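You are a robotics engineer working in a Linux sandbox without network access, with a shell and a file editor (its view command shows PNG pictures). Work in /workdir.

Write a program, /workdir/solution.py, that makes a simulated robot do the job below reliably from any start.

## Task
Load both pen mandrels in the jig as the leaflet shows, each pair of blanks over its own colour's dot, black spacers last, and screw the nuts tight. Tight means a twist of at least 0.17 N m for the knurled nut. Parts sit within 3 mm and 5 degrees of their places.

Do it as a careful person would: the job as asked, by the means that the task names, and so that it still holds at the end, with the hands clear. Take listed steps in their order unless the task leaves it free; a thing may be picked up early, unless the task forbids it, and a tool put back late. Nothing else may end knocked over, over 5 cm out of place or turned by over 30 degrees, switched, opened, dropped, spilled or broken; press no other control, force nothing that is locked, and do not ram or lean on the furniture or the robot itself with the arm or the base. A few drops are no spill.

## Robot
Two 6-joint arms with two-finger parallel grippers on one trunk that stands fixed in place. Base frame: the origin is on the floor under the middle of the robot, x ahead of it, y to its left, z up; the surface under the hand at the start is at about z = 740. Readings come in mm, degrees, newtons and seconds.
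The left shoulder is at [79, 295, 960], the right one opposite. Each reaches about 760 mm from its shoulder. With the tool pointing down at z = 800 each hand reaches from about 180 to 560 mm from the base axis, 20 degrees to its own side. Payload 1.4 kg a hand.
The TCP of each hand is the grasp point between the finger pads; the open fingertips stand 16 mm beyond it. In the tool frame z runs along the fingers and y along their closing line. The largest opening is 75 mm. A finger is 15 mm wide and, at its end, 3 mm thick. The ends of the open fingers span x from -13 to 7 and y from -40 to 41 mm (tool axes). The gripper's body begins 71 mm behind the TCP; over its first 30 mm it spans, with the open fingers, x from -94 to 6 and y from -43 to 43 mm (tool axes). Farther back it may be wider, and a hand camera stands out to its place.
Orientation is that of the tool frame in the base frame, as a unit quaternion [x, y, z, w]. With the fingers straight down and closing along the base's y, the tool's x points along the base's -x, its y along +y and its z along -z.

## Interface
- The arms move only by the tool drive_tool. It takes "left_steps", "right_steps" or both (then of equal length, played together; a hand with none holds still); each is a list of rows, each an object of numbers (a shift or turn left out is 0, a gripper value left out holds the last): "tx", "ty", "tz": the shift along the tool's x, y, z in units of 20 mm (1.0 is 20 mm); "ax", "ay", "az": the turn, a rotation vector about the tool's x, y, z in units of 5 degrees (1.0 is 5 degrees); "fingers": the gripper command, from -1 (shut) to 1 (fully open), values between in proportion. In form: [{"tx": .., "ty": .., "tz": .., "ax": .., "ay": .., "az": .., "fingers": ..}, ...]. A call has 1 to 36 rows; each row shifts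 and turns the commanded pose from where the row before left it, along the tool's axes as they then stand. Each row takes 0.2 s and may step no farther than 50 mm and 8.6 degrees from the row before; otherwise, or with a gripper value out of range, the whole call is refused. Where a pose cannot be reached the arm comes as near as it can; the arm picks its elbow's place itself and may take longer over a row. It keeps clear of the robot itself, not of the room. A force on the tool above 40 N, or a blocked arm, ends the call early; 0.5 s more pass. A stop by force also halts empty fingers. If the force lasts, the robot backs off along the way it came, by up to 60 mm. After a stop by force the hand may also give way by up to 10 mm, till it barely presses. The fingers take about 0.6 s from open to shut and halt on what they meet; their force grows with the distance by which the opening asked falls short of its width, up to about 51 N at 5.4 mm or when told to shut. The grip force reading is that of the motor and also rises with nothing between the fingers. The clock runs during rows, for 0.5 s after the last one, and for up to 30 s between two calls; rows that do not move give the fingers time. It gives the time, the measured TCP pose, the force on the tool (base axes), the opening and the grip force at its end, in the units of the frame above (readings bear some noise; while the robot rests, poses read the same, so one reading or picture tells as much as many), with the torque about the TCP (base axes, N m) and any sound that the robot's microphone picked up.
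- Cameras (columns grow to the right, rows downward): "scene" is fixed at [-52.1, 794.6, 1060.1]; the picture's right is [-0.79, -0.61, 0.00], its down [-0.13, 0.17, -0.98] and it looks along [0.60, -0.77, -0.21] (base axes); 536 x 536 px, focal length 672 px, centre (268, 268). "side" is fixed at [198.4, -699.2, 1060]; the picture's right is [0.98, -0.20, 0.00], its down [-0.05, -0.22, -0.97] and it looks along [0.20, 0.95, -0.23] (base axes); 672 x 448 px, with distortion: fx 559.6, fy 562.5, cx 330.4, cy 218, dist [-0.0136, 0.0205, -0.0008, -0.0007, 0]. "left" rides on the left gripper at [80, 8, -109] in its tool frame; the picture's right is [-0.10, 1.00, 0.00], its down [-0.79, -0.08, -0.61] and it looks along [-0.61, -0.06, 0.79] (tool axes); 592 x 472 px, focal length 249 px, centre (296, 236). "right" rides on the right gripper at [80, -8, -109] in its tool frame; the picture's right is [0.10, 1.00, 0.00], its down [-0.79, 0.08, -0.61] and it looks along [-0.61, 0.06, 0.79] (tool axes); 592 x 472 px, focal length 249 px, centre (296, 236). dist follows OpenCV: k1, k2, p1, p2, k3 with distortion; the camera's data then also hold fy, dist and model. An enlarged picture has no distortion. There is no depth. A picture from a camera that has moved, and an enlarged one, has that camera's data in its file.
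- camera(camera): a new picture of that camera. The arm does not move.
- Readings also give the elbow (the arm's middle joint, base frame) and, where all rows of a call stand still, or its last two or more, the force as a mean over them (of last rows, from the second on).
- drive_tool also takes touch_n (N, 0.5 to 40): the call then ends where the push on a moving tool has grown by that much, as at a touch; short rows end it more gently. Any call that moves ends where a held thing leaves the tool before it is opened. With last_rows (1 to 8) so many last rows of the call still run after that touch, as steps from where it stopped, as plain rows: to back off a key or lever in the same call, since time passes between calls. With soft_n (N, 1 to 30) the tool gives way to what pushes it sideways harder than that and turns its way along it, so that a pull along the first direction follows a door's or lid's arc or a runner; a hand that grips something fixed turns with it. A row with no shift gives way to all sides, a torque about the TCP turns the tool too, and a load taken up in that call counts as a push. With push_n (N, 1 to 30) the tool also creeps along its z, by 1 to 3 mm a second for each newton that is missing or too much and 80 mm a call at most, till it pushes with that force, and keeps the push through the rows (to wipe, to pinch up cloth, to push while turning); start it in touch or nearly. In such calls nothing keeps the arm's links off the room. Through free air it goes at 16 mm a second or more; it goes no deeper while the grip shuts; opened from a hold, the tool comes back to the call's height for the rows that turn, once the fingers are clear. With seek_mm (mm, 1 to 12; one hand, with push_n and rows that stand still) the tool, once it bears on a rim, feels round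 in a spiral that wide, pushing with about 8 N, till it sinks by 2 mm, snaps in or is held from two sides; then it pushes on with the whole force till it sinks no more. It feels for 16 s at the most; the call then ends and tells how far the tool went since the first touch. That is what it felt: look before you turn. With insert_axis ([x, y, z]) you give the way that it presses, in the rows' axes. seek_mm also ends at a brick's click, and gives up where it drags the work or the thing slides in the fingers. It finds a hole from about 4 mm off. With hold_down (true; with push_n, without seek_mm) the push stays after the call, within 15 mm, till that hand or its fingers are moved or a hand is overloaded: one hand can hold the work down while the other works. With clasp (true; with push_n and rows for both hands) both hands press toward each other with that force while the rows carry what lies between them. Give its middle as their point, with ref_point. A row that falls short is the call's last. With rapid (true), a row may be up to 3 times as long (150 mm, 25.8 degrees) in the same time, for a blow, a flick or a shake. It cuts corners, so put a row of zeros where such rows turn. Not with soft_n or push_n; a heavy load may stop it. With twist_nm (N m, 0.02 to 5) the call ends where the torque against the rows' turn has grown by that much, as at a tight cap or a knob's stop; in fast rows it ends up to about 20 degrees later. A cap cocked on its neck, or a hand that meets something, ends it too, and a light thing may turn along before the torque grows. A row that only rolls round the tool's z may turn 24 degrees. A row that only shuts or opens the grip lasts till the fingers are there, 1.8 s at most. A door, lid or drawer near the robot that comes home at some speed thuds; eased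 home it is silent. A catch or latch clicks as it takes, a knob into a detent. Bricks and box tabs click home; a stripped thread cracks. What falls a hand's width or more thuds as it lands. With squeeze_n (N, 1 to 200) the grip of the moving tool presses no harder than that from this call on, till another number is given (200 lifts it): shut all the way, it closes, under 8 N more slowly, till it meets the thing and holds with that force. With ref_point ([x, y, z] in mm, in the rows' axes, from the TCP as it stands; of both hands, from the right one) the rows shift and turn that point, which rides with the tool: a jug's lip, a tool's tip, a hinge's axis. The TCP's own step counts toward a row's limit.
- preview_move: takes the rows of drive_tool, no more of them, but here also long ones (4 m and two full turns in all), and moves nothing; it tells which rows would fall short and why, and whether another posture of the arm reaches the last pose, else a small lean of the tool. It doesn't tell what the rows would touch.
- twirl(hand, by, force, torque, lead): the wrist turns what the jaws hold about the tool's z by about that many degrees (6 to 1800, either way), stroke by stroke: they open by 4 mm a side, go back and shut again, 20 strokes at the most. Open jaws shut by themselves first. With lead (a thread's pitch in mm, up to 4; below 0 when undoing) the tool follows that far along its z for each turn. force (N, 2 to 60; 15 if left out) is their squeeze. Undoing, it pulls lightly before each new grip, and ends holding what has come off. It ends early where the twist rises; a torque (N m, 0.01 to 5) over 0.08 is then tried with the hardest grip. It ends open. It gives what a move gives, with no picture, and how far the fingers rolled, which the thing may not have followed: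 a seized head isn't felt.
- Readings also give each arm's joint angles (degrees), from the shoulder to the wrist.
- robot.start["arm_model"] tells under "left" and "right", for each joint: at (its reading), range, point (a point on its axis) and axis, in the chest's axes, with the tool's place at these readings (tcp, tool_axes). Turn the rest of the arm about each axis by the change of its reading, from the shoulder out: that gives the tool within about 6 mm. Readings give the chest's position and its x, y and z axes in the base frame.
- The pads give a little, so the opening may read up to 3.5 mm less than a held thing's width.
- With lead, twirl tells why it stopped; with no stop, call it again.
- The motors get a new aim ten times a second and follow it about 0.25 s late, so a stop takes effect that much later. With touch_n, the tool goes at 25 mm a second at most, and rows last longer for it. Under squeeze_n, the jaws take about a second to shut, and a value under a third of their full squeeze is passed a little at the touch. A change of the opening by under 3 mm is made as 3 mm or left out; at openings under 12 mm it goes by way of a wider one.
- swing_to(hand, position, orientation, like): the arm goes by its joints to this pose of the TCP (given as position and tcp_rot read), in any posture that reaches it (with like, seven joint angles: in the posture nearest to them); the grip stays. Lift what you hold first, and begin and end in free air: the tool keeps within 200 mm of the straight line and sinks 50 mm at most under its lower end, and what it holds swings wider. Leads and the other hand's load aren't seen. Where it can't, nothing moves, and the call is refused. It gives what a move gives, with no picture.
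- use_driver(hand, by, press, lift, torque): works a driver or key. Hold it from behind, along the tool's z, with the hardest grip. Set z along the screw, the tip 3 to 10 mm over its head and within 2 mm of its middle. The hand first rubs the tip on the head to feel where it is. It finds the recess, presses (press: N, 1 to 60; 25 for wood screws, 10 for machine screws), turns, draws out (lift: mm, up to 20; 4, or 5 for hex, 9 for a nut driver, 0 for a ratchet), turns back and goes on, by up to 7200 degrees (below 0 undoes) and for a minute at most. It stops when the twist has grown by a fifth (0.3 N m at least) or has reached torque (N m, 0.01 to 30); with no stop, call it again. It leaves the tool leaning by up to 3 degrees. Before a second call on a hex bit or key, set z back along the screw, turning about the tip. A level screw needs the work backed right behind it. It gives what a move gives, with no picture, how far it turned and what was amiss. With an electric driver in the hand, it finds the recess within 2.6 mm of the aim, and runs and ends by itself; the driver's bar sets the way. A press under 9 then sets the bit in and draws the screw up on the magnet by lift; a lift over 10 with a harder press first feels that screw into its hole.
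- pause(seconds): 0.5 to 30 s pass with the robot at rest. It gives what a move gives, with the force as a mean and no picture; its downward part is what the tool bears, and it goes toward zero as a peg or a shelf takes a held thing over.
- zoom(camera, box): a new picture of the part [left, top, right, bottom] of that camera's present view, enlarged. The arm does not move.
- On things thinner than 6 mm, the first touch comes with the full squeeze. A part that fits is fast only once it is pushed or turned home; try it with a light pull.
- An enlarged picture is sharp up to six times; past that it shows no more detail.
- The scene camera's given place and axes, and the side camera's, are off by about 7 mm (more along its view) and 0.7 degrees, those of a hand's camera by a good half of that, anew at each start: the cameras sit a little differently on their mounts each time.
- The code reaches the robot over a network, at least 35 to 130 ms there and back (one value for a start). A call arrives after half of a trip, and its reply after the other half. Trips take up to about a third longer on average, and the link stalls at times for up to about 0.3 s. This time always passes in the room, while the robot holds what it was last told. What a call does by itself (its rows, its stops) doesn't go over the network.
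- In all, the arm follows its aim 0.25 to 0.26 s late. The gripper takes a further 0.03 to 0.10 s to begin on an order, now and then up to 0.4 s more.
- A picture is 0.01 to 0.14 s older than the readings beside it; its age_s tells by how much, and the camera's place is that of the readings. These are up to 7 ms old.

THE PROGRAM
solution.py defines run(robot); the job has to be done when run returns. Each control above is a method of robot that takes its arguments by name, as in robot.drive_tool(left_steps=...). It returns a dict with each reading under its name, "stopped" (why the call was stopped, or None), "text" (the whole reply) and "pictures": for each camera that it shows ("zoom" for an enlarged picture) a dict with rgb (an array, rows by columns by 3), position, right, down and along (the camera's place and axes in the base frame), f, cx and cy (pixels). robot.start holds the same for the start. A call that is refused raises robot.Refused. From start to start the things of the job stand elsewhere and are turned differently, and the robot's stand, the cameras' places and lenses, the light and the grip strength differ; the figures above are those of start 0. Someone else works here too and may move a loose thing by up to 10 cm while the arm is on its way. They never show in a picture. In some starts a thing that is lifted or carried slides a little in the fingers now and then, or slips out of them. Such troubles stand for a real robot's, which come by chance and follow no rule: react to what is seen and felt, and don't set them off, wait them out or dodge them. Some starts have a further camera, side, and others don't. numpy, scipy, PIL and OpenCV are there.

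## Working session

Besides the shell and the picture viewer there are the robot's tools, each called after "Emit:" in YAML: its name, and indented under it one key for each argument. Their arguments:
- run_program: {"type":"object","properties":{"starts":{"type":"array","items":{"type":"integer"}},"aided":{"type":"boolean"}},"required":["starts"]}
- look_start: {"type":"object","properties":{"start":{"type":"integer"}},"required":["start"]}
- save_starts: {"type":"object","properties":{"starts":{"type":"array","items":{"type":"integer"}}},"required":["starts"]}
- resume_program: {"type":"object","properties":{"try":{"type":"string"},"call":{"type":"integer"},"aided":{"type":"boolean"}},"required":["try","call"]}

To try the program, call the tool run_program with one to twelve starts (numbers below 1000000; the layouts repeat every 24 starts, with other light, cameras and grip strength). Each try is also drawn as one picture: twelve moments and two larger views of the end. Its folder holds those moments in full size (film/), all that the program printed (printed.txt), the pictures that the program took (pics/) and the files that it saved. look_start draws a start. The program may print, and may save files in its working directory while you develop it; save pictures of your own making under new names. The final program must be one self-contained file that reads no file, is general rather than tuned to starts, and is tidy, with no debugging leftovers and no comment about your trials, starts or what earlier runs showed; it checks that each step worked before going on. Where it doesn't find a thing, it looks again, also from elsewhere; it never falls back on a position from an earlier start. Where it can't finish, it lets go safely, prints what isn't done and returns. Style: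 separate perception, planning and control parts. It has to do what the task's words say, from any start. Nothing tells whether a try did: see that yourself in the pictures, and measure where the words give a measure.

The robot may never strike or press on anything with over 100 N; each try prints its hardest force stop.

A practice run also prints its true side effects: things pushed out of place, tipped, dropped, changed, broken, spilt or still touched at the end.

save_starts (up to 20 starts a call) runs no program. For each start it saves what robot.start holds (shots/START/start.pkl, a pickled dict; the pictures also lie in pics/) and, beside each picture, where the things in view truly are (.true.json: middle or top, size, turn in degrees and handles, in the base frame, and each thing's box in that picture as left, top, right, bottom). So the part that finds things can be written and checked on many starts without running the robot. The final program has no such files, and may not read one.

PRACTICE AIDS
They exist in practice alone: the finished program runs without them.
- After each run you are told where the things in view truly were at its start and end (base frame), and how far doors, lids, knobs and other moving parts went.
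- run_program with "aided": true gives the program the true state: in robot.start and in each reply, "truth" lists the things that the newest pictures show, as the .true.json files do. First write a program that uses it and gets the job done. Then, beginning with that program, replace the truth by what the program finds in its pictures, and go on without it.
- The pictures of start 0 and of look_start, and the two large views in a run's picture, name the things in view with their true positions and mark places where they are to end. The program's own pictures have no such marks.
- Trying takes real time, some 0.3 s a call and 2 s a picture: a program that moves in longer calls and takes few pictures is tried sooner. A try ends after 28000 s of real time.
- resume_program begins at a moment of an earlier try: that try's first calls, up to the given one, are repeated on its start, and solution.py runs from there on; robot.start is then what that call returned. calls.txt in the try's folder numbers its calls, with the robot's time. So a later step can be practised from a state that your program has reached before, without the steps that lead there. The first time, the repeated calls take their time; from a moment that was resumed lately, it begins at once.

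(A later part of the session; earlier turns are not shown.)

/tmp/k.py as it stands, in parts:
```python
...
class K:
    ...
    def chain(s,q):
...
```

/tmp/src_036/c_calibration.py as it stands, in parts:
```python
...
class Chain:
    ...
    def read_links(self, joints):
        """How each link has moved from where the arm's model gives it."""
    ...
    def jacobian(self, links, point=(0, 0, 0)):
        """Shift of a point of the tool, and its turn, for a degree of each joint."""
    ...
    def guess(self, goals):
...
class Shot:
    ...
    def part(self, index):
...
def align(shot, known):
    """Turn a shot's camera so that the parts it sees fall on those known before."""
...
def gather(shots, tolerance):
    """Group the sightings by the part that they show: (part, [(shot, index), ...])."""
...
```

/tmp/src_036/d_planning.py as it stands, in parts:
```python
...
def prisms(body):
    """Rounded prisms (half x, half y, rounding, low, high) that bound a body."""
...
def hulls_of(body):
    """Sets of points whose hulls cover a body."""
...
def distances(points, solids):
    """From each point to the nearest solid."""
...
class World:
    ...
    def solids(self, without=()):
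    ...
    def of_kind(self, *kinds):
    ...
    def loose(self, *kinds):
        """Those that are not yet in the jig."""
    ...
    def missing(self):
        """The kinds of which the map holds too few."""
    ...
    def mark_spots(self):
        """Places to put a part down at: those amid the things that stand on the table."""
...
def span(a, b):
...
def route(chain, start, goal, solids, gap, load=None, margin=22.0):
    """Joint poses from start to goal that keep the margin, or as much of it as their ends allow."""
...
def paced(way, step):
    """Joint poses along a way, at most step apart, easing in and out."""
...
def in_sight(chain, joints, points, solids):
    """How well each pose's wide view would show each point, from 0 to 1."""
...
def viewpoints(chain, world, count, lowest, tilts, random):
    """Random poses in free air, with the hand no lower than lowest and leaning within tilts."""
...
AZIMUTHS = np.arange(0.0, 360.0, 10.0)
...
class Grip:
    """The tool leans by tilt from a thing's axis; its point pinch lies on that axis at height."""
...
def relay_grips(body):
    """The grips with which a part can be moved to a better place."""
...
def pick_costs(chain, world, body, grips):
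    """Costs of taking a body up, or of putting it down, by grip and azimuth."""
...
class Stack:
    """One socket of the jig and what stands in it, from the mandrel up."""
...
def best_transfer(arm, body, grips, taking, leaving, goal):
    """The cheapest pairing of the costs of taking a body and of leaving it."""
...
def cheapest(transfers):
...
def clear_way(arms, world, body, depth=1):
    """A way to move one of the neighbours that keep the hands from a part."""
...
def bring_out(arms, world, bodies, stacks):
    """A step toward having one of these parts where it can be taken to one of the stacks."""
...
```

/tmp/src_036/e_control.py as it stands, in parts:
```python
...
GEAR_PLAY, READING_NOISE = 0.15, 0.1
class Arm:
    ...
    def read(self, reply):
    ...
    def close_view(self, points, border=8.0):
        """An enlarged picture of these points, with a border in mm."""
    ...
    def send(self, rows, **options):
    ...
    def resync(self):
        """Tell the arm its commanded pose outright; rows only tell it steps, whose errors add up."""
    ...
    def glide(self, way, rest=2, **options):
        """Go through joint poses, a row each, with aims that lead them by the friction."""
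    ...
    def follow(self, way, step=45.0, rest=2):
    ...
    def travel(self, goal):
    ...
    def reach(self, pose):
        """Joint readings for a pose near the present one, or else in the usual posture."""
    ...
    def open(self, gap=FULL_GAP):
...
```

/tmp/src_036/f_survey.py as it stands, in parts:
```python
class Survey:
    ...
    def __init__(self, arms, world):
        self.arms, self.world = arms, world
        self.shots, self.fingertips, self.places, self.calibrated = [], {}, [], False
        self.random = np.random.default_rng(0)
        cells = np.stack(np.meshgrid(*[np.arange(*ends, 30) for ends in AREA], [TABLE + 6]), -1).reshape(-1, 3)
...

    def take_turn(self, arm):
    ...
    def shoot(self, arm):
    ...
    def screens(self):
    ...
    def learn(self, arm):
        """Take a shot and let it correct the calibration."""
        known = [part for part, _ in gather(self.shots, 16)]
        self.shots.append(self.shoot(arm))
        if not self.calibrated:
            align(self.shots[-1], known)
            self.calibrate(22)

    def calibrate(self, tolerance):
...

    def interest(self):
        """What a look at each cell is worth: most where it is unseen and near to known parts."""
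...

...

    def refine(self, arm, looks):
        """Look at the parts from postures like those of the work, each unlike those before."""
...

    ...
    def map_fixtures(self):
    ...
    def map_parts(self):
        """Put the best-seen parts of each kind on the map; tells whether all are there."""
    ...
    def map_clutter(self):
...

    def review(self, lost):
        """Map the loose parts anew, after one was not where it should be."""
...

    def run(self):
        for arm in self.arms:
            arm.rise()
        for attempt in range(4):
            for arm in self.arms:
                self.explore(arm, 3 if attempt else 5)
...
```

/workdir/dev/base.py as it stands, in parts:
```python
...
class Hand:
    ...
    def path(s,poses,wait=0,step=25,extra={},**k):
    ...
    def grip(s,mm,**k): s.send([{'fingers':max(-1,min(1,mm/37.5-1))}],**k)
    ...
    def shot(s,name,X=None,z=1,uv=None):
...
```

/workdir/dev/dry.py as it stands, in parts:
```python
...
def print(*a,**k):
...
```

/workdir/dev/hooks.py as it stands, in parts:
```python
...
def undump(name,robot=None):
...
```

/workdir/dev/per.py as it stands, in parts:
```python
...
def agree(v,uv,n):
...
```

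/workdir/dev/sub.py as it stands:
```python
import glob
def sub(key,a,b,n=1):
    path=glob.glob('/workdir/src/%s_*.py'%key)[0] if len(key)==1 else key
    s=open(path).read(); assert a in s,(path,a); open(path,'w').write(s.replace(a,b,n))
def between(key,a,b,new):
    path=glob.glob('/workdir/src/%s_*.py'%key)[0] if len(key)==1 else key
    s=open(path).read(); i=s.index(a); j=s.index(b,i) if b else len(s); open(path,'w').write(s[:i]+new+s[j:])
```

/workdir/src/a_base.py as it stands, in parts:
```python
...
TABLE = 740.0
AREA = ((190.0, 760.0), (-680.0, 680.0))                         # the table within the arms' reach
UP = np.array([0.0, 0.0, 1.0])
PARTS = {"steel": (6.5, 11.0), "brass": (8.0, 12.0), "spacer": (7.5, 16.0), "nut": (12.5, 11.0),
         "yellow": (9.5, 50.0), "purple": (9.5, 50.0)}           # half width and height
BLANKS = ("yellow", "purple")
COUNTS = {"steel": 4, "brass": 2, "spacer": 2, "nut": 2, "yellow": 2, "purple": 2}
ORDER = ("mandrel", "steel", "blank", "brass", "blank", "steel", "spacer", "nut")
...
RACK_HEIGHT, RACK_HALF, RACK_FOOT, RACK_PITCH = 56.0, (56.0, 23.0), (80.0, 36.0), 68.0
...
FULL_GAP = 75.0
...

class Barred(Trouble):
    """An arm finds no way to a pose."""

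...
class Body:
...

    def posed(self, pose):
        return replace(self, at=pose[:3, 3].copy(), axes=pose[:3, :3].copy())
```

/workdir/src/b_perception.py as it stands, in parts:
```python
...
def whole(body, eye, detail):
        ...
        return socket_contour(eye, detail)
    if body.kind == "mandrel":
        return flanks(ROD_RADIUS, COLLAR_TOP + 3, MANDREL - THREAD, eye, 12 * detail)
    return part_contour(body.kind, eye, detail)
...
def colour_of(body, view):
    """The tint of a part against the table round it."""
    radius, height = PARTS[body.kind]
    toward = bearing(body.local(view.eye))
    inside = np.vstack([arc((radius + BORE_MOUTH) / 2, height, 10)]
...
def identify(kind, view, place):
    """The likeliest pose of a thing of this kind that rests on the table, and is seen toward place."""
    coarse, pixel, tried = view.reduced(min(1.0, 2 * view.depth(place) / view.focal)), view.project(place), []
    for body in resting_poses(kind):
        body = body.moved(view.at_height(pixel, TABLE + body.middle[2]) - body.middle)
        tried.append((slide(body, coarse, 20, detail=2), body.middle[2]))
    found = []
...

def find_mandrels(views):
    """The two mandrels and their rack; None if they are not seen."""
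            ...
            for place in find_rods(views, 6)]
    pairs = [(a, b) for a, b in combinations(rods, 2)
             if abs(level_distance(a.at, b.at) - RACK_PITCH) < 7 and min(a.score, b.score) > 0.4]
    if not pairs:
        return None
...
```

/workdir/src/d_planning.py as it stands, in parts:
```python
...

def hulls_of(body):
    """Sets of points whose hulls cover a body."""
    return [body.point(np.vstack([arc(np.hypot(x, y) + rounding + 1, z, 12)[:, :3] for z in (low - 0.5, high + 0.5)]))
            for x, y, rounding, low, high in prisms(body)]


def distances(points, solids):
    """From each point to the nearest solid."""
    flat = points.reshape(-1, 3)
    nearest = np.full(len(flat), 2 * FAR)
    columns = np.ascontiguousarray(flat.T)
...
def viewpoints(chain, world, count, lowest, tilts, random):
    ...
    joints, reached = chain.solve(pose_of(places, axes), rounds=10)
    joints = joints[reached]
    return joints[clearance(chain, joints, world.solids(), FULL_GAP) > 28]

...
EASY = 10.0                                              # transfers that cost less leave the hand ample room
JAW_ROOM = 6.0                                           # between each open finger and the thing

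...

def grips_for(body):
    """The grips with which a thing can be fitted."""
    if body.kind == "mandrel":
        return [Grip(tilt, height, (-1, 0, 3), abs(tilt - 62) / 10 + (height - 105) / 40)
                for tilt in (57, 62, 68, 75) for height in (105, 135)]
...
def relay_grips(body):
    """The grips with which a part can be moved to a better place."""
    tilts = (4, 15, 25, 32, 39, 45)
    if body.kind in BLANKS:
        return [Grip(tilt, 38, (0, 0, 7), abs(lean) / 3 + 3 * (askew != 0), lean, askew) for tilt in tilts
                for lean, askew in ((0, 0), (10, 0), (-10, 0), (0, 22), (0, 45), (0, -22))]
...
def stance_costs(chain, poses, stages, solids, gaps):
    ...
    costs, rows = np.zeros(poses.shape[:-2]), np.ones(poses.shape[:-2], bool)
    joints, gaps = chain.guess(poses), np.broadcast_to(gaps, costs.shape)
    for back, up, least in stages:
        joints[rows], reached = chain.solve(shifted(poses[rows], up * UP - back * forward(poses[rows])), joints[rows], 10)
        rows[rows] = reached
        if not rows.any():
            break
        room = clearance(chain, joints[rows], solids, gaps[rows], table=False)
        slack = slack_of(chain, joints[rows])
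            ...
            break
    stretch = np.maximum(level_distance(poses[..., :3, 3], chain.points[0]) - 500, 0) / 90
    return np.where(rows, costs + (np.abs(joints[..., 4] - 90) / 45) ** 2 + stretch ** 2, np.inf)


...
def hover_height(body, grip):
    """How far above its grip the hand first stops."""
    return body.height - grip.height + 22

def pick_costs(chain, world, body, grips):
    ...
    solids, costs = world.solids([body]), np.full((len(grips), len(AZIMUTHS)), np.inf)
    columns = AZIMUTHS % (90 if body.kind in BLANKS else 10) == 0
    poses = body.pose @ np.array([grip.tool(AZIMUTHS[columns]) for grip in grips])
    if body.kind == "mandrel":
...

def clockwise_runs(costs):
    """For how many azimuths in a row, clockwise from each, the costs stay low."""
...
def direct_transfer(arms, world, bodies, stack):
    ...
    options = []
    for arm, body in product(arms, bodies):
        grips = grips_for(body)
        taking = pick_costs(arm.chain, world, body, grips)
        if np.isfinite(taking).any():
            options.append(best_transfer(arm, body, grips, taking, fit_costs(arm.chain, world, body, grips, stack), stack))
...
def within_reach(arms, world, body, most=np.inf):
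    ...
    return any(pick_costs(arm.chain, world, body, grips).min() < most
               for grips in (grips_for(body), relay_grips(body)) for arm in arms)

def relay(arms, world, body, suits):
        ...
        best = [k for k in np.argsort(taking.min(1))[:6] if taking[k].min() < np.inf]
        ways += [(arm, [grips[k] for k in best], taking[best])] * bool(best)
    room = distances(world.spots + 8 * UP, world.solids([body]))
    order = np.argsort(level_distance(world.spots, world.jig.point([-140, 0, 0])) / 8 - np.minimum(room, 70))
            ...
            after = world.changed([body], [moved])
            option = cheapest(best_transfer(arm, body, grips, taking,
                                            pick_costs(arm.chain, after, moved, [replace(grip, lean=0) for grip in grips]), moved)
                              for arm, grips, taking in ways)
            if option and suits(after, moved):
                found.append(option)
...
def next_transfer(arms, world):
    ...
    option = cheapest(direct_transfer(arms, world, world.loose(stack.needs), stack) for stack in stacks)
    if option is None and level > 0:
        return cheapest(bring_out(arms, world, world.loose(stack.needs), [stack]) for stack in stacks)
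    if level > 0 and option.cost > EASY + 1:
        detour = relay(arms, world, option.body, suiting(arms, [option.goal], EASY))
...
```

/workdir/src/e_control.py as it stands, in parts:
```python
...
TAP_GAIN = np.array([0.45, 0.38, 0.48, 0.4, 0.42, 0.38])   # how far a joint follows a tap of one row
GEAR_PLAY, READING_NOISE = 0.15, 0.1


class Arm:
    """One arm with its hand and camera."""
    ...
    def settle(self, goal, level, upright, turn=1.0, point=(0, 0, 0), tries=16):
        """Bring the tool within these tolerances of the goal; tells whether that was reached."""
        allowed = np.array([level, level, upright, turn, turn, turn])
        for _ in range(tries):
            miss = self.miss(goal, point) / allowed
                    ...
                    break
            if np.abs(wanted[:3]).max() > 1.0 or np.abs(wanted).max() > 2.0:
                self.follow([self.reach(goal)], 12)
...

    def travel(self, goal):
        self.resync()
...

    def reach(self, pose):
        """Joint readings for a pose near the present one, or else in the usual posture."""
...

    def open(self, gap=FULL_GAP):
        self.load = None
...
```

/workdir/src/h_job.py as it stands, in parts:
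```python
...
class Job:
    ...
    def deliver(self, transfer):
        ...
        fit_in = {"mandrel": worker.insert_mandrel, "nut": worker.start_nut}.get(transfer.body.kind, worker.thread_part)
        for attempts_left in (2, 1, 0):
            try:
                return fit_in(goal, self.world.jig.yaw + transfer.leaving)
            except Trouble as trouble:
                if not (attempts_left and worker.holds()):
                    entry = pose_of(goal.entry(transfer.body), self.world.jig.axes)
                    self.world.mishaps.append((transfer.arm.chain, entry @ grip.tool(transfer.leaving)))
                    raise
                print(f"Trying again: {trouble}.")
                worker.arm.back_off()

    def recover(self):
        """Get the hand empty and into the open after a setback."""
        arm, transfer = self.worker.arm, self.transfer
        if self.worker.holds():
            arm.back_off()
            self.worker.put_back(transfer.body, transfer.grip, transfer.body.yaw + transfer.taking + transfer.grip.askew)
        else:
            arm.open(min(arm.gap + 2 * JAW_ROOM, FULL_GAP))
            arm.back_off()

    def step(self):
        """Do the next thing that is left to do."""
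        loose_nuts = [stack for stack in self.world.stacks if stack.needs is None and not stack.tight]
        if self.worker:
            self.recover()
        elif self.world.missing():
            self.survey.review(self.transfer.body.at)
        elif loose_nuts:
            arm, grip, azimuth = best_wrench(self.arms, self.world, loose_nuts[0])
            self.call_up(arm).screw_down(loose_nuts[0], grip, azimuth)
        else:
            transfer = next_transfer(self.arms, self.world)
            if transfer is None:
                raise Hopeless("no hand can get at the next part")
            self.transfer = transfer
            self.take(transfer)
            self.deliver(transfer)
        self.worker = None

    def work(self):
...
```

```bash
cd /workdir; python3 dev/ev_tap.py 035 036 2>&1 | tail -50; cat dev/lib.py; grep -n "drive l" runs/036_start16/readings.txt | sed -n 60,75p | cut -c1-160
```

```text
 [ 31.77  46.84   2.97   7.02   0.75   0.89   0.21]
 [ 32.96  53.14  10.7    7.58   0.97   0.94   0.6 ]
 [ 33.23  28.34   8.28   7.44   2.83   0.76   0.45]
 [ 34.98  25.7    9.62  20.93   5.48   0.81   0.52]
 [ 35.18  51.99   7.85  15.25   2.42   0.96   0.6 ]
 [ 35.23  25.03  10.82   7.14   1.21   0.76   0.47]
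 [ 35.6   44.38   5.33  18.23   2.58   0.92   0.5 ]
 [ 36.04  24.84   2.35  10.17   1.17   0.81   0.12]
 [ 36.63  49.49  12.61   7.8    6.15   1.1    0.6 ]
 [ 36.73  27.11   5.42  15.06   1.14   0.74   0.31]
 [ 37.68  48.07   7.94  10.94   1.04   1.1    0.4 ]
 [ 38.01  23.92   1.27   7.86   1.2    0.98   0.17]
 [ 39.09  25.98  12.23   8.36   1.7    0.74   0.6 ]
 [ 39.66  71.67   3.47   8.01   1.31   1.05   0.36]
 [ 40.02  47.42  10.28  22.7    2.93   1.1    0.6 ]
 [ 40.21  33.01   7.62  10.82   1.13   0.69   0.35]
 [ 40.58  33.28   3.7    7.27   1.71   0.94   0.17]
 [ 40.7   23.4    8.34  18.1    2.55   0.8    0.46]
 [ 41.23  33.04   0.94   7.26   0.96   0.71   0.06]
 [ 43.29  31.59   5.52   7.75   0.69   0.9    0.32]
 [ 43.62  36.22   5.91   7.95   1.48   0.87   0.5 ]
 [ 48.58  29.78   4.76   9.07   1.94   0.98   0.25]
 [ 56.82  17.29   4.17   8.44   1.16   0.99   0.14]
 [ 64.59  36.12   7.89   8.92   1.14   0.96   0.48]
 [ 68.89  42.38   3.32   7.92   1.56   0.97   0.35]
 [ 76.14  35.63   3.32   9.13   1.21   1.04   0.21]
 [121.72  -9.27  10.69   9.63   0.68   1.05   0.6 ]
 [124.86 -25.31  10.74  10.59   0.66   1.1    0.53]
 [124.88 -25.42  10.8   10.97   0.81   1.1    0.54]
 [124.89 -25.3   10.96  10.89   0.64   1.1    0.6 ]
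 [124.94 -25.72  10.8   11.07   0.63   1.1    0.6 ]
 [124.95 -25.36  11.06  11.58   0.63   1.     0.6 ]
 [124.99 -25.63  11.12  11.     0.6    1.1    0.55]
 [125.01 -25.63  11.06  11.14   0.66   1.1    0.55]
 [125.65 -26.24   7.41   7.47   0.59   1.1    0.59]
 [125.66 -26.23   7.37   7.18   0.61   1.1    0.59]
 [125.69 -26.33   7.37   7.32   0.59   1.1    0.59]
 [125.7  -26.31   7.3    7.53   0.58   1.1    0.58]
 [125.72 -26.2    7.62   7.23   0.7    1.1    0.53]
 [125.76 -26.28   7.36   7.11   0.72   1.1    0.52]
 [152.83  26.53   4.49   8.08   0.61   0.91   0.51]
 [154.02  17.09   4.23   7.45   0.78   0.82   0.6 ]
 [154.29 -37.47   2.68   8.97   0.76   0.8    0.13]
 [155.18 -37.01   2.58   7.13   0.53   0.6    0.2 ]
 [157.57 -39.91   8.82  10.53   1.18   0.6    0.57]
 [158.17 -47.9    4.28   7.11   0.5    1.1    0.25]
 [158.55 -39.7    8.09  10.08   0.76   0.6    0.6 ]
 [159.79 -46.71   8.15   7.95   0.68   0.89   0.46]
 [160.58 -46.57   2.9    8.63   0.55   1.1    0.15]
 [160.72 -45.8    8.39   8.65   0.57   0.98   0.54]]
import glob,pickle,json,sys,time,os
from PIL import Image
for p in sorted(glob.glob('/workdir/src/[a-z]_*.py')): exec(compile(open(p).read(),p,'exec'))
np.set_printoptions(precision=2,suppress=True,linewidth=200)
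def start(i): return pickle.load(open('/workdir/shots/%d/start.pkl'%i,'rb'))
def kind_of(n): return next((k for k in PARTS if k in n),'mandrel')
def things(i):
    th={}
    for f in glob.glob('/workdir/shots/%d/pics/*.true.json'%i):
        for t in json.load(open(f))['things']: th[(t['name'],tuple(t['centre']))]=t
    return list(th.values())
def load(f):
    c=pickle.load(open(f+'.pkl','rb')); c['rgb']=np.array(Image.open(f+'.png')); return c
def draw(view,pts,col=(0,255,0),img=None,k=1):
    img=cv2.resize(view.rgb,None,fx=k,fy=k,interpolation=cv2.INTER_CUBIC) if img is None else img
    for u in (view.project(pts)+.5)*k-.5:
        if np.abs(u).max()<1e4: cv2.circle(img,tuple(np.round(u*8).astype(int)),6,col,-1,cv2.LINE_AA,3)
    return img
85:144 286.7 drive l n2 {'squeeze_n': 200} p[599.2 351.2 862.8] F[-1. -0.  0.] T[ 0.   -0.06  0.01] gap 5.5 g 53  
86:145 289.5 drive l n11  p[596.3 351.2 927.4] F[-0. -0. -4.] T[ 0.02 -0.05  0.02] gap 5.5 g 52  
88:148 297.4 drive l n30  p[508.3 128.7 932.6] F[-2.  1. -1.] T[ 0.02  0.02 -0.02] gap 5.5 g 52  
90:151 301.1 drive l n11  p[449.9  57.6 935.5] F[ 3. -1. -2.] T[ 0.06  0.03 -0.03] gap 5.5 g 52  
92:154 304.7 drive l n11  p[522.5  30.9 947. ] F[-6. -0.  1.] T[-0.2   0.31  0.09] gap 5.9 g 52  {'heard': 'thud'}
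93:168 312.7 drive l n9  p[523.8  33.2 994.2] F[ 0.  0. -4.] T[-0.06 -0.11 -0.01] gap 5.9 g 52  
95:170 316.4 drive l n12  p[512.4 126.3 948.5] F[ 2. -1. -0.] T[0.01 0.18 0.05] gap 5.9 g 52  
97:173 320.2 drive l n11  p[458.6  58.  948.5] F[ 3. -0. -1.] T[ 0.03 -0.07 -0.06] gap 5.9 g 52  
99:176 323.9 drive l n11  p[528.4  39.9 941.6] F[-5.  1.  0.] T[-0.02  0.14  0.06] gap 5.9 g 52  
100:190 331.7 drive l n10  p[505.7  59.2 984. ] F[ 2. -1. -2.] T[-0.1  -0.11  0.06] gap 5.9 g 52  
102:192 334.9 drive l n9  p[509.6 126.3 939.4] F[ 0. -2.  3.] T[0.04 0.24 0.09] gap 5.9 g 52  
104:195 338.6 drive l n11  p[453.7  62.  940.2] F[ 2. -1. -1.] T[ 0.08  0.   -0.04] gap 5.9 g 52  
106:198 342.3 drive l n11  p[532.4  45.7 938. ] F[-4.  0.  1.] T[0.04 0.12 0.  ] gap 5.9 g 52  
107:213 350.6 drive l n10  p[509.4  66.6 975.9] F[ 3. -1. -2.] T[-0.09 -0.13  0.07] gap 5.9 g 52  
109:215 357.0 drive l n24  p[606.2 344.5 935.4] F[-0. -2.  2.] T[-0.2   0.17  0.04] gap 5.9 g 52  
110:230 365.3 drive l n10  p[604.3 344.4 974.4] F[ 0.  0. -4.] T[ 0.02 -0.16 -0.02] gap 5.9 g 52  
```

```bash
cd /workdir; cat dev/ev_stray.py; cat dev/ev_collar.py; cat dev/ev_plan.py | head -40
```

```text
import sys
exec(open('/workdir/dev/lib.py').read()); _l=locate; exec(open('/workdir/dev/hooks.py').read()); locate=_l
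for d,r,lost in (('036_start14','review20',(391,61)),('036_start14','review17',(391,61)),('036_start7','review20',(250,-50))):
    S=undump('/workdir/runs/%s/%s.pkl'%(d,r)); J=undump('/workdir/runs/%s/job.pkl'%d); W=J.world
    known=[b for b in W.bodies if level_distance(b.at,np.r_[lost,0])>20]
    for s in S[:8]:
        v=s.view; t=time.time()
        for b in known:
            for h in hulls_of(b): v.hide(h)
        P=find_patches(v); out=[]
        for px,k in P:
            p=v.at_height(px,TABLE+8)
            if level_distance(p,v.eye)<520 and p[0]>150:
                out.append('%s %s d%.0f'%(p[:2].round(),k[0],distances(p[None],W.changed([b for b in W.bodies if b not in known]).solids())[0]))
        print(d,'%.1f'%(time.time()-t),len(P),out)
S=undump('/workdir/runs/036_start14/sees.pkl')
for _,k,body,f,v,a,kw in S:
    if body.kind=='steel' and a[0]==9:
        t=time.time(); g=identify('steel',v,body.middle); print(k,body.at[:2].round(),'old %.2f new %.2f'%(f.score,g.score),g.lying,g.middle.round(1),'%.0f'%wrap(g.yaw,180),'%.1f'%(time.time()-t))
import sys
exec(open('/workdir/dev/lib.py').read()); _l=locate; exec(open('/workdir/dev/hooks.py').read()); locate=_l
for d in sys.argv[1:]:
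    S=undump('/workdir/runs/%s/sees.pkl'%d); J=undump('/workdir/runs/%s/job.pkl'%d); ch=J.arms[0].chain; n=0; ref=None
    for _,k,body,f,v,a,kw in S:
        if body.kind!='mandrel' or body.feature is not shank_contour: continue
        tool=v.pose@np.linalg.inv(ch.mount()); ax=body.axes[:,2]; tcp=carried(tool,np.array([[-1.,0,3]]))[0]; s=(tcp-body.at)@ax
        if a[0]==6: ref=body.posed(np.linalg.inv(tool)@body.pose)
        if a[0]==4 or ref is None: continue
        held=ref.posed(tool@ref.pose); pinch=held.point([0,0,held.local(tcp)[2]])
        if not v.shows(pinch-25*held.axes[:,2]): continue
        t=time.time(); g=find_collar(held,pinch,tool[:3,1],v)
        rod=slide(replace(held,feature=partial(rod_contour,low=SHANK),pivot=59),v.reduced(min(1,2.5*v.depth(pinch)/v.focal)),10,(.85,.92,1,1.08,1.17))
        print(d,k,'old %.2f'%f.score,'new %.2f'%g.score,'held at %.0f'%g.local(tcp)[2],'swing %.1f'%(turn_of(g.axes@held.axes.T)@tool[:3,1]),(g.at-f.at).round(1),'rod %.2f'%rod.score,'t %.1f'%(time.time()-t))
        n+=1
        if n>7: break
exec(open('/workdir/dev/lib.py').read())
class Fake:
    def __init__(s,st): s.start=st
def world_of(st):
    W=World(); T=things(st); M=[t for t in T if 'mandrel' in t['name']]; ax=yawed(M[0]['yaw']+90.); c=np.mean([t['centre'] for t in M],0)*[1,1,0]+740*UP
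    W.clutter=[column(c+[-110,215,0],110)]
    W.jig=Body('jig',c+ax@[-30,-250,0],ax,colours=('yellow','purple')); W.bodies=[W.jig,Body('rack',c,ax)]
    for t in T:
        k=kind_of(t['name']); W.bodies.append(Body(k,np.r_[t['centre'][:2],751 if k=='mandrel' else 740.],ax if k=='mandrel' else yawed(float(t['yaw']))))
    W.stacks=[Stack(W.jig,s) for s in (1,-1)]; W.mark_spots()
    return W
if __name__=='__main__':
  for st in map(int,sys.argv[1:]) if sys.argv[1:] else range(24):
    W=world_of(st); R=Fake(start(st)); arms=[Arm(R,h,W) for h in ('left','right')]; out=[]; t=time.time()
    for n in range(30):
        if all(s.needs is None for s in W.stacks): break
        T=next_transfer(arms,W)
        if not T: out.append('STUCK '+str([s.needs for s in W.stacks])+str([b.at[:2].round() for s in W.stacks for b in W.loose(s.needs)])); break
        b=T.body; o='%s%s%d%s%s:%.0f'%(b.kind[:2],T.arm.side[0].upper(),T.grip.tilt,'l%d'%T.grip.lean*bool(T.grip.lean),'a%d'%T.grip.askew*bool(T.grip.askew),T.cost)
        if isinstance(T.goal,Body): out.append('[%s>%d,%d]'%(o,*T.goal.at[:2])); W.bodies.remove(b); W.bodies.append(T.goal)
        else: out.append(o+('*' if b.kind in BLANKS and T.leaving%90 else '')); b.at=T.goal.seat(b); b.axes=W.jig.axes; T.goal.bodies.append(b)
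    print(st,' '.join(out),'%.0fs'%(time.time()-t))
```

```bash
cd /workdir; python3 dev/ev_tap.py 035 036 2>&1 | head -11; cat > /tmp/e.py <<'E'
exec(open('/workdir/dev/lib.py').read()); _l=locate; exec(open('/workdir/dev/hooks.py').read())
R=[];n=0
for d in sorted(glob.glob('/workdir/runs/03[56]_start*')):
    L=undump(d+'/log.pkl'); J=undump(d+'/job.pkl'); ch={a.side:a.chain for a in J.arms}
    for i,l in enumerate(L):
        c=ch[l[1]]
        if l[0]=='glide':
            S=c.jacobian(c.read_links(l[5]))[:3]; R.append((l[5][2],np.linalg.norm(S@(l[3][-1]-l[2])),np.linalg.norm(S@(l[3][-1]-l[5]))))
        elif l[2][2]<45 and n<40 and d.endswith(('14','11','13')):
            n+=1; print(d[-2:],i,l[2][1:4].round(),'want',l[3],'got',l[5]-l[2])
R=np.array(R)
for lo,hi in zip((0,45,65,100),(45,65,100,180)):
  for a,b in ((0,12),(12,1000)):
    r=R[(R[:,0]>=lo)&(R[:,0]<hi)&(R[:,1]>a)&(R[:,1]<b)]; print(lo,hi,a,len(r),np.percentile(r[:,2],[50,90,99]))
E
python3 /tmp/e.py
```

```text
2974
0 35 49 want 4.0 err mm [ 5.32 18.24 27.44 32.5 ] deg [1.14 3.3  7.56 8.59]
35 45 165 want 2.9 err mm [ 2.74  9.57 22.08 30.24] deg [0.49 1.61 4.11 6.15]
45 55 220 want 2.1 err mm [ 1.5   3.87  8.09 21.4 ] deg [0.27 0.75 1.9  3.3 ]
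55 65 288 want 1.6 err mm [1.24 2.58 6.77 8.92] deg [0.2  0.53 1.21 1.9 ]
65 80 825 want 1.5 err mm [1.03 2.54 6.2  9.13] deg [0.19 0.42 1.13 1.77]
80 100 666 want 1.4 err mm [0.92 2.26 4.49 6.8 ] deg [0.16 0.33 0.68 0.94]
100 120 248 want 1.6 err mm [1.06 2.25 3.64 5.44] deg [0.18 0.37 0.63 0.75]
120 135 206 want 2.3 err mm [ 1.74  7.29 11.17 11.58] deg [0.24 0.63 0.81 1.08]
135 180 307 want 2.3 err mm [ 1.63  6.   10.08 10.83] deg [0.27 0.66 1.03 1.27]
[[ 24.31  45.23   3.76  18.11   1.68   1.04   0.29]
13 233 [78. 31. 68.] want [ 0.   -0.6  -0.17  0.26 -0.6   0.  ] got [-0.05 -0.02 -2.04  0.92 -0.27  0.1 ]
13 234 [78. 29. 69.] want [ 0.   -0.    0.29  0.48 -0.26  0.  ] got [-0.08  0.09 -0.85  1.04  0.02 -0.04]
13 235 [78. 28. 70.] want [ 0.    0.23  0.25  0.18 -0.47 -0.  ] got [-0.11  0.27 -0.08  0.26 -0.46  0.02]
13 237 [77. 33. 64.] want [ 0.    0.34  0.08 -0.18 -0.6  -0.  ] got [-0.1   0.23  1.02 -0.67 -0.48 -0.02]
13 238 [77. 34. 64.] want [ 0.   -0.22 -0.19 -0.1  -0.34 -0.  ] got [-0.08 -0.25 -0.05 -0.29 -0.03 -0.01]
13 239 [77. 34. 63.] want [ 0.    0.    0.    0.   -0.56 -0.  ] got [ 0.   -0.08  0.06 -0.06 -0.57 -0.03]
14 454 [76. 36. 29.] want [ 0.   -0.27 -0.44 -0.41 -0.6   0.  ] got [-0.12 -1.27  1.19 -1.71 -0.65 -0.  ]
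14 455 [75. 37. 27.] want [ 0.35  0.31  0.   -0.    0.    0.  ] got [ 0.41 -0.14 -1.14 -0.32  0.04 -0.02]
14 456 [75. 36. 27.] want [-0.   0.6  0.6  0.6  0.   0. ] got [ 0.15  0.56  3.5  -0.81 -0.11  0.06]
14 457 [75. 39. 26.] want [-0.   -0.6  -0.6  -0.25  0.6   0.  ] got [-0.04 -2.17  1.1  -1.2   0.91 -0.03]
14 458 [73. 40. 25.] want [ 0.    0.5  -0.14 -0.18  0.    0.  ] got [ 0.02  0.41 -0.23 -0.23  0.02  0.01]
14 459 [74. 40. 25.] want [-0.    0.22 -0.    0.    0.    0.  ] got [-0.16  0.    0.1   0.    0.03 -0.02]
14 460 [74. 40. 25.] want [ 0.13  0.19 -0.12  0.   -0.    0.  ] got [-0.02  0.26  1.27 -0.51 -0.08  0.  ]
14 461 [74. 41. 24.] want [ 0.13 -0.36 -0.57 -0.23 -0.    0.  ] got [ 0.13 -0.59 -0.53 -0.55  0.09  0.01]
14 462 [73. 41. 24.] want [ 0.    0.25  0.    0.27 -0.    0.  ] got [-0.02 -0.05 -0.27  0.61 -0.01 -0.  ]
14 463 [73. 41. 24.] want [ 0.    0.32 -0.    0.   -0.    0.  ] got [ 0.1   0.9  -0.08 -0.02 -0.04 -0.02]
14 464 [74. 40. 24.] want [-0.06 -0.3  -0.21  0.21 -0.    0.  ] got [0.11 0.09 0.35 0.01 0.03 0.02]
14 465 [74. 41. 24.] want [-0.15 -0.44 -0.39  0.    0.    0.  ] got [-0.02 -2.1   1.59 -0.82  0.    0.02]
14 466 [72. 42. 23.] want [-0.1   0.59 -0.32 -0.32  0.    0.  ] got [-0.05  0.81 -1.69  0.11 -0.02  0.01]
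14 467 [73. 41. 23.] want [-0.08  0.46  0.21  0.39  0.    0.  ] got [-0.42  0.11  2.76  0.76  0.   -0.06]
14 469 [77. 33. 31.] want [ 0.    0.23 -0.15 -0.4  -0.6  -0.  ] got [-0.21  0.51  2.16 -1.4  -0.76 -0.1 ]
14 471 [78. 36. 26.] want [ 0.    0.47 -0.38 -0.6  -0.   -0.  ] got [-0.06  1.11 -0.99 -0.14  0.15  0.03]
14 472 [79. 35. 26.] want [-0.   -0.13 -0.26 -0.28  0.36 -0.  ] got [-0.22 -0.54 -2.43 -0.23  0.26 -0.01]
14 473 [78. 33. 26.] want [ 0.   0.6  0.6  0.6 -0.6 -0. ] got [-0.03  0.81 -1.02  1.92 -0.45  0.01]
14 474 [79. 32. 28.] want [ 0.    0.6   0.5   0.12 -0.53 -0.  ] got [ 0.01  0.88 -2.71  1.31 -0.41 -0.  ]
14 475 [80. 29. 29.] want [ 0.    0.6   0.6   0.55 -0.15 -0.  ] got [-0.04  0.57 -1.82  1.58  0.    0.01]
14 477 [80. 32. 28.] want [ 0.   -0.15 -0.    0.   -0.2  -0.  ] got [-0.23 -0.32  0.79 -0.1  -0.38 -0.01]
14 478 [80. 33. 28.] want [ 0.   -0.12 -0.21 -0.27 -0.18 -0.  ] got [-0.09 -0.29 -0.2  -0.19 -0.12  0.  ]
14 479 [80. 32. 28.] want [ 0.    0.19  0.   -0.13 -0.4  -0.  ] got [ 0.03  0.46 -0.85  0.41 -0.43 -0.03]
14 480 [80. 31. 28.] want [ 0.    0.09  0.12  0.13  0.   -0.  ] got [ 0.03 -0.58 -0.66  0.45  0.07  0.06]
14 481 [79. 31. 29.] want [ 0.    0.6   0.43  0.    0.15 -0.  ] got [-0.06  0.21  0.69 -0.2   0.23 -0.03]
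14 482 [80. 31. 28.] want [ 0.    0.33  0.09 -0.18 -0.12 -0.  ] got [-0.02  0.   -2.68  0.73 -0.04 -0.01]
14 484 [81. 31. 29.] want [ 0.   -0.4  -0.18  0.   -0.   -0.  ] got [-0.02 -0.26  0.15 -0.02 -0.13  0.11]
14 485 [81. 31. 29.] want [-0.   -0.3  -0.13  0.    0.6  -0.  ] got [-0.17 -0.74 -2.11  0.49  0.62 -0.02]
14 486 [80. 29. 29.] want [ 0.    0.6   0.6   0.56 -0.41 -0.  ] got [-0.04  0.06  3.36 -0.49 -0.97  0.09]
14 487 [79. 33. 28.] want [ 0.29 -0.21 -0.45 -0.6   0.24 -0.  ] got [ 0.54 -0.87  2.38 -2.74  0.19  0.04]
14 488 [79. 36. 26.] want [-0.   -0.48 -0.25  0.    0.6  -0.  ] got [ 0.07 -1.04 -0.38 -0.57  0.52 -0.02]
14 489 [77. 35. 25.] want [-0.    0.42  0.47  0.55  0.6   0.  ] got [ 0.11  0.25  1.68  0.35  0.63 -0.01]
14 490 [78. 37. 25.] want [-0.   -0.32 -0.39 -0.31  0.6  -0.  ] got [-0.13 -0.   -0.87 -0.55  0.65  0.  ]
14 491 [78. 36. 25.] want [ 0.    0.    0.12  0.31 -0.3   0.  ] got [-0.1  -0.25 -1.05  0.86 -0.31 -0.  ]
0 45 0 10 [2.82 3.65 4.01]
0 45 12 303 [ 2.34 22.7  24.16]
45 65 0 85 [1.65 3.59 4.67]
45 65 12 751 [1.69 3.92 9.23]
65 100 0 458 [1.7  3.47 4.78]
65 100 12 1492 [1.94 3.82 8.87]
100 180 0 260 [ 2.03  8.36 13.66]
100 180 12 1233 [ 2.37  5.96 17.42]
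```

```bash
cd /workdir; cp -r src /tmp/src_036b; cat > /tmp/p1.py <<'E'
import sys; sys.path.insert(0,'/workdir/dev')
from sub import *
# ---------------- base
sub('a','''class Barred(Trouble):''','''class Slid(Unseen):
    """A mandrel has slid through the fingers."""


class Barred(Trouble):''')
sub('a','''    def posed(self, pose):''','''    def flipped(self):
        """A copy of a lying body that is turned end for end."""
        return self.moved(0.0, 180 * UP)

    def posed(self, pose):''')
# ---------------- control
between('e','    def travel(self, goal):','    def reach(self, pose):','''    def travel(self, goal, watch=None):
        """Go through free air to these joint readings; watch is called after each short stage."""
        self.resync()
        way = route(self.chain, self.joints, goal, self.world.solids(), self.gap, self.load)
        if way is None:
            raise Barred(f"the {self.side} arm has no free way")
        if watch:
            rows = paced(way, 25)
            gone = np.linalg.norm(np.diff(self.chain.pose(rows)[:, :3, 3], axis=0), axis=1).cumsum()
            for stage in np.split(rows, np.flatnonzero(np.diff(gone // STAGE, prepend=0)) + 1):
                self.glide(stage)
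                watch()
        else:
            self.follow(way[1:])
            self.drift += 0.2 * np.clip(goal - self.joints, -1, 1) * (np.abs(goal - way[-2]) > 1.5)

''')
sub('e','''GEAR_PLAY, READING_NOISE = 0.15, 0.1
''','''GEAR_PLAY, READING_NOISE = 0.15, 0.1
STRETCHED = 44.0                                         # with the elbow straighter, a tap throws the hand about
STAGE = 40.0
''')
sub('e','''        allowed = np.array([level, level, upright, turn, turn, turn])
        for _ in range(tries):''','''        allowed, stretched = np.array([level, level, upright, turn, turn, turn]), self.joints[2] < STRETCHED
        for _ in range(2 if stretched else tries):''')
sub('e','''            if np.abs(wanted[:3]).max() > 1.0 or''','''            if stretched or np.abs(wanted[:3]).max() > 1.0 or''')
between('e','    def open(self, gap=FULL_GAP):',None,'''    def work_fingers(self, fingers, **options):
        with suppress(Stopped):                          # a stop halts the fingers, but eases the arm
            return self.send([{"fingers": fingers}, {}], **options)
        self.send([{"fingers": fingers}, {}], **options)

    def open(self, gap=FULL_GAP):
        self.load = None
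        self.work_fingers(2 * min(gap / FULL_GAP, 1.0) - 1)

    def shut(self, force):
        self.work_fingers(-1.0, squeeze_n=force)
''')
# ---------------- planning
sub('d','''    stretch = np.maximum(level_distance(poses[..., :3, 3], chain.points[0]) - 500, 0) / 90
    return np.where(rows, costs + (np.abs(joints[..., 4] - 90) / 45) ** 2 + stretch ** 2, np.inf)''',
'''    stretch = np.maximum(level_distance(poses[..., :3, 3], chain.points[0]) - 500, 0) / 90
    costs += (np.abs(joints[..., 4] - 90) / 45) ** 2 + stretch ** 2 + np.clip((62 - elbow) / 10, 0, 2.5) ** 2
    return np.where(rows, costs, np.inf)''')
sub('d','''    joints, gaps = chain.guess(poses), np.broadcast_to(gaps, costs.shape)
''','''    joints, gaps, elbow = chain.guess(poses), np.broadcast_to(gaps, costs.shape), 180.0
''')
sub('d','''        rows[rows] = reached
        if not rows.any():
            break
        room''','''        rows[rows], elbow = reached, np.minimum(elbow, joints[..., 2])
        if not rows.any():
            break
        room''')
sub('d','''    joints = joints[reached]
    return joints[clearance''','''    joints = joints[reached & (places[:, 0] > AREA[0][0] + 10)]
    return joints[clearance''')
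sub('d','''JAW_ROOM = 6.0 ''','''ROD_PINCH = (-1, 0, 3)
JAW_ROOM = 6.0 ''')
sub('d','Grip(tilt, height, (-1, 0, 3), abs','Grip(tilt, height, ROD_PINCH, abs')
E
python3 /tmp/p1.py; grep -n "stance_costs" src/*.py
```

```text
src/d_planning.py:306:def stance_costs(chain, poses, stages, solids, gaps):
src/d_planning.py:353:    costs[:, columns] = stance_costs(chain, poses, stages, solids, gaps) + hidden + world.misgivings(chain, poses)
src/d_planning.py:368:    costs = stance_costs(chain, poses, stages, solids, width_of(body) + 2 * JAW_ROOM) + world.misgivings(chain, poses)
src/d_planning.py:404:        costs = stance_costs(arm.chain, poses, ((0, 0, 8), (0, -8, 8), (STAND_OFF, 0, 8)), world.solids(stack.bodies), 50)
```

```bash
cd /workdir; cat > /tmp/p2.py <<'E'
import sys; sys.path.insert(0,'/workdir/dev')
from sub import *
sub('a','''COUNTS = {"steel": 4, "brass": 2, "spacer": 2, "nut": 2, "yellow": 2, "purple": 2}''','''COUNTS = {"mandrel": 2, "steel": 4, "brass": 2, "spacer": 2, "nut": 2, "yellow": 2, "purple": 2}''')
# ---------------- planning
between('d','def hulls_of(body):','def distances(','''def hulls_of(body):
    """Sets of points whose hulls cover a body."""
    hulls = []
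    for x, y, rounding, low, high in prisms(body):
        corners = np.array(list(product({x, -x}, {y, -y}, (low - 0.5, high + 0.5))))
        hulls.append(body.point(np.vstack(corners[:, None] + arc(rounding + 1 + min(x, 10) / 4, 0, 12)[:, :3])))
    return hulls


''')
sub('d','''def grips_for(body):
    """The grips with which a thing can be fitted."""
''','''def lying_grips(body):
    """The grips with which a thing that lies can be taken from above, to be stood up."""
    if body.kind == "mandrel":
        return [Grip(tilt, 100, (-1, 0, 10), (tilt - 62) / 10) for tilt in (62, 68, 75)]
    if body.kind in BLANKS:
        return [Grip(tilt, 42, (0, 0, 10), (tilt - 58) / 4) for tilt in (58, 65, 72)]
    return [Grip(tilt, body.height / 2, (0, 0, 13), abs(tilt - 68) / 8) for tilt in (60, 68, 76)]


def steepest(body):
    """How far the tool can lean while it stands a part on the table."""
    return 57 if body.kind in BLANKS else 47


def grips_for(body):
    """The grips with which a thing can be fitted."""
    if body.lying:
        return lying_grips(body)
''')
sub('d','''    """The grips with which a part can be moved to a better place."""
''','''    """The grips with which a part can be moved to a better place."""
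    if body.lying:
        return lying_grips(body)
''')
sub('d','''    radius, height = PARTS[body.kind]
    marks =''','''    radius, height = PARTS.get(body.kind, (COLLAR_FLAT, COLLAR_TOP))
    marks =''')
sub('d','''    return body.height - grip.height + 22''','''    return 30 if body.lying else body.height - grip.height + 22''')
sub('d','''    columns = AZIMUTHS % (90 if body.kind in BLANKS else 10) == 0
''','''    columns = AZIMUTHS == 90 if body.lying else AZIMUTHS % (90 if body.kind in BLANKS else 10) == 0
''')
sub('d','''    if body.kind == "mandrel":
        stages, hidden''','''    if body.kind == "mandrel" and not body.lying:
        stages, hidden''')
sub('d','''def clockwise_runs(costs):''','''def handier(arms, world, body):
    """A part that lies is the same from both ends; this gives it the way round that suits the hands."""
    def cost(each):
        return min(99, *(pick_costs(arm.chain, world, each, lying_grips(each)).min() for arm in arms)) - each.axes[0, 2]
    return min(body, body.flipped(), key=cost) if body.lying and body.kind in PARTS else body


def clockwise_runs(costs):''')
sub('d','''    for arm, body in product(arms, bodies):
        grips''','''    for arm, body in product(arms, bodies):
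        if body.lying and body.kind in PARTS:
            continue
        grips''')
sub('d','''            option = cheapest(best_transfer(arm, body, grips, taking,
                                            pick_costs(arm.chain, after, moved, [replace(grip, lean=0) for grip in grips]), moved)
                              for arm, grips, taking in ways)
''','''            option = cheapest(best_transfer(arm, body, grips, taking, pick_costs(arm.chain, after, moved, standing), moved)
                              for arm, grips, standing, taking in ways)
''')
sub('d','''        ways += [(arm, [grips[k] for k in best], taking[best])] * bool(best)
''','''        standing = [replace(grips[k], lean=0, tilt=min(grips[k].tilt, steepest(body))) for k in best]
        ways += [(arm, [grips[k] for k in best], standing, taking[best])] * bool(best)
''')
sub('d','''    if option is None and level > 0:
        return cheapest(bring_out(arms, world, world.loose(stack.needs), [stack]) for stack in stacks)
''','''    if option is None and level == 0:
        return cheapest(clear_way(arms, world, mandrel) for mandrel in world.loose("mandrel"))
    if option is None:
        return cheapest(bring_out(arms, world, world.loose(stack.needs), [stack]) for stack in stacks)
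''')
sub('d','''               for grips in (grips_for(body), relay_grips(body)) for arm in arms)''','''               for grips in (grips_for(body), relay_grips(body))[:1 + (body.kind in PARTS)] for arm in arms)''')
# ---------------- perception
sub('b','''    coarse, pixel, tried = view.reduced(min(1.0, 2 * view.depth(place) / view.focal)), view.project(place), []
''','''    fineness, radius = (1.0, 42) if kind == "mandrel" else (2.0, 20)
    coarse, pixel, tried = view.reduced(min(1.0, fineness * view.depth(place) / view.focal)), view.project(place), []
''')
sub('b','slide(body, coarse, 20, detail=2)','slide(body, coarse, radius, detail=int(fineness))')
between('b','def find_mandrels(views):','    pairs = [','''def standing_mandrels(views):
    rods = [confirm(Body("mandrel", place + (TABLE + RACK_SEAT) * UP), views, [3, 3, 0, 0, 0, 0])
            for place in find_rods(views, 6)]
    return [rod for rod in rods if rod.score > 0.4]


def find_mandrels(views):
    """The two mandrels and their rack; None if they are not seen."""
''')
sub('b','''    pairs = [(a, b) for a, b in combinations(rods, 2)
             if abs(level_distance(a.at, b.at) - RACK_PITCH) < 7 and min(a.score, b.score) > 0.4]
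''','''    pairs = [(a, b) for a, b in combinations(standing_mandrels(views), 2)
             if abs(level_distance(a.at, b.at) - RACK_PITCH) < 7]
''')
# ---------------- survey
sub('f','''        self.shots, self.fingertips, self.places, self.calibrated = [], {}, [], False
''','''        self.shots, self.fingertips, self.calibrated = [], {}, False
''')
between('f','    def interest(self):','    def refine(self','''    def interest(self, places):
        """What a look at each cell is worth: most where it is unseen and near to these places."""
        nearest = level_distance(self.cells[:, None], places).min(1)
        return self.unseen * (0.15 + np.exp(-(nearest / 170) ** 2))

    def go_to_best(self, arm, poses, merit):
        for index in np.argsort(-merit)[:8]:
            way = route(arm.chain, arm.joints, poses[index], self.world.solids(), arm.gap, arm.load)
            with suppress(Stopped):
                if way:
                    return arm.follow(way[1:], rest=4)
        raise Trouble(f"the {arm.side} arm finds no place to look from")

    def high_poses(self, arm):
        """Poses to look down from, and how well each shows each cell."""
        self.take_turn(arm)
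        poses = viewpoints(arm.chain, self.world, 900, TABLE + 295, (8, 38), self.random)
        return poses, in_sight(arm.chain, poses, self.cells, self.screens())

    def explore(self, arm, looks):
        """Look from above at the parts of the table that have been seen least."""
        poses, sight = self.high_poses(arm)
        for _ in range(looks):
            marks = np.array([part.middle for part, _ in gather(self.shots, 16)]).reshape(-1, 3)
            overlap = np.minimum(in_sight(arm.chain, poses, marks, self.screens()).sum(1), 4) + 0.5
            self.go_to_best(arm, poses, sight @ self.interest(marks if len(marks) else [[400.0, 0, TABLE]]) * overlap)
            self.learn(arm)

''')
sub('f','''        self.shots.append(self.shoot(arm))
        if not self.calibrated:
            align(self.shots[-1], known)
            self.calibrate(22)
''','''        self.shots.append(self.shoot(arm))
        align(self.shots[-1], known)
        self.calibrate(22)
''')
sub('f','self.shots, self.fingertips, self.calibrated = [], {}, False','self.shots, self.fingertips = [], {}')
between('f','    def review(self, lost):','    def run(self):','')
between('f','''        for attempt in range(4):
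            self.calibrate(10)''',None,'''        for attempts_left in (2, 1, 0):
            self.calibrate(10)
            self.map_fixtures()
            if self.map_parts() or not attempts_left:
                break
            for arm in self.arms:
                self.explore(arm, 2)
        self.map_clutter()
        self.world.mark_spots()
        self.world.stacks = [Stack(self.world.jig, side) for side in (1, -1)]

    # ---- Things that have gone astray

    def mask_known(self, view):
        for body in self.world.bodies:
            for hull in hulls_of(body):
                view.hide(hull)
        return view

    def is_new(self, place, least):
        """Whether a place on the table is this far from all that the map holds."""
        return AREA[0][0] - 30 < place[0] < AREA[0][1] and distances(place[None], self.world.solids())[0] > least

    def strays(self, arm, shot, lost):
        """The missing things that close views show where a shot has something that is not on the map."""
        view, tried, found = self.mask_known(shot.view), [], []
        marks = [(pixel, (kind,)) for kind, pixel, *_ in shot.sightings] + find_patches(view)
        marks = [(view.at_height(pixel, TABLE + HEIGHTS[kinds[0]] / 2 if len(kinds) == 1 and False else TABLE + 8), kinds) for pixel, kinds in marks]
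        for place, kinds in sorted(marks, key=lambda mark: level_distance(mark[0], lost)):
            kinds = [kind for kind in self.world.missing() if kind in kinds]
            if (kinds and len(tried) < 5 and self.is_new(place, 5) and level_distance(place, view.eye) < 520
                    and all(level_distance(place, other) > 10 for other in tried)):
                tried.append(place)
                close = self.mask_known(arm.close_view(place[None], 75 if "mandrel" in kinds else 35))
                found.append(max((identify(kind, close, place) for kind in kinds), key=lambda body: body.score))
        return [body for body in found if body.score > 0.55 and self.is_new(body.middle, 3)]

    def review(self, lost):
        """Find what the map lacks, beginning round the place where it was lost; two looks have to agree."""
        self.shots, self.unseen, earlier, latest = [], np.ones(len(self.cells)), [], []
        for arm in sorted(self.arms, key=lambda arm: level_distance(arm.chain.points[0], lost)) * 3:
            poses, sight = self.high_poses(arm)
            for _ in range(4):
                wanted = self.interest([lost]) + sum(40 * (level_distance(self.cells, body.middle) < 30) for body in latest)
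                self.go_to_best(arm, poses, sight @ wanted * (span(poses, arm.joints) > 150))
                self.shots.append(self.shoot(arm))
                earlier, latest = earlier + latest, self.strays(arm, self.shots[-1], lost)
                for body, other in product(latest, earlier):
                    if (body.kind == other.kind and body.kind in self.world.missing() and body.lying == other.lying
                            and level_distance(body.middle, other.middle) < 14 and self.is_new(body.middle, 3)):
                        best = max(body, other, key=lambda each: each.score)
                        best = best.moved((body.middle + other.middle) / 2 - best.middle)
                        self.world.bodies.append(handier(self.arms, self.world, best))
                if not self.world.missing():
                    return
            if "mandrel" in self.world.missing():
                rods = [rod for rod in standing_mandrels([shot.view for shot in self.shots])
                        if all(level_distance(rod.at, other.at) > 30 for other in self.world.of_kind("mandrel"))]
                self.world.bodies += sorted(rods, key=lambda rod: -rod.score)[:1]
            if not self.world.missing():
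                return
        raise Hopeless(f"a thing is not found again ({', '.join(self.world.missing())})")
''')
sub('f','''TABLE + HEIGHTS[kinds[0]] / 2 if len(kinds) == 1 and False else TABLE + 8''','TABLE + 8')
E
python3 /tmp/p2.py; sed -n '/def map_fixtures/,/def map_clutter/p' src/f_survey.py
```

```text
    def map_fixtures(self):
        views = [shot.view for shot in self.shots]
        jig, rack = find_jig(views), find_mandrels(views)
        if jig and rack:
            self.world.jig, self.world.bodies = jig, [jig, *rack]
        return bool(jig and rack)

    def map_parts(self):
        """Put the best-seen parts of each kind on the map; tells whether all are there."""
        self.world.bodies = [body for body in self.world.bodies if body not in self.world.loose(*PARTS)]
        views = [shot.view for shot in self.shots]
        for part, members in sorted(gather(self.shots, 10), key=lambda group: -group[0].score):
            if (len(self.world.of_kind(part.kind)) < COUNTS[part.kind] and len(members) > 1
                    and all(level_distance(part.at, other.at) > 12 for other in self.world.bodies)):
                self.world.bodies.append(confirm(part, views, [3, 3, 0, 0, 0, 10 * (part.kind in BLANKS)], (3, 2, 2)))
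        return not self.world.missing()

    def map_clutter(self):
```

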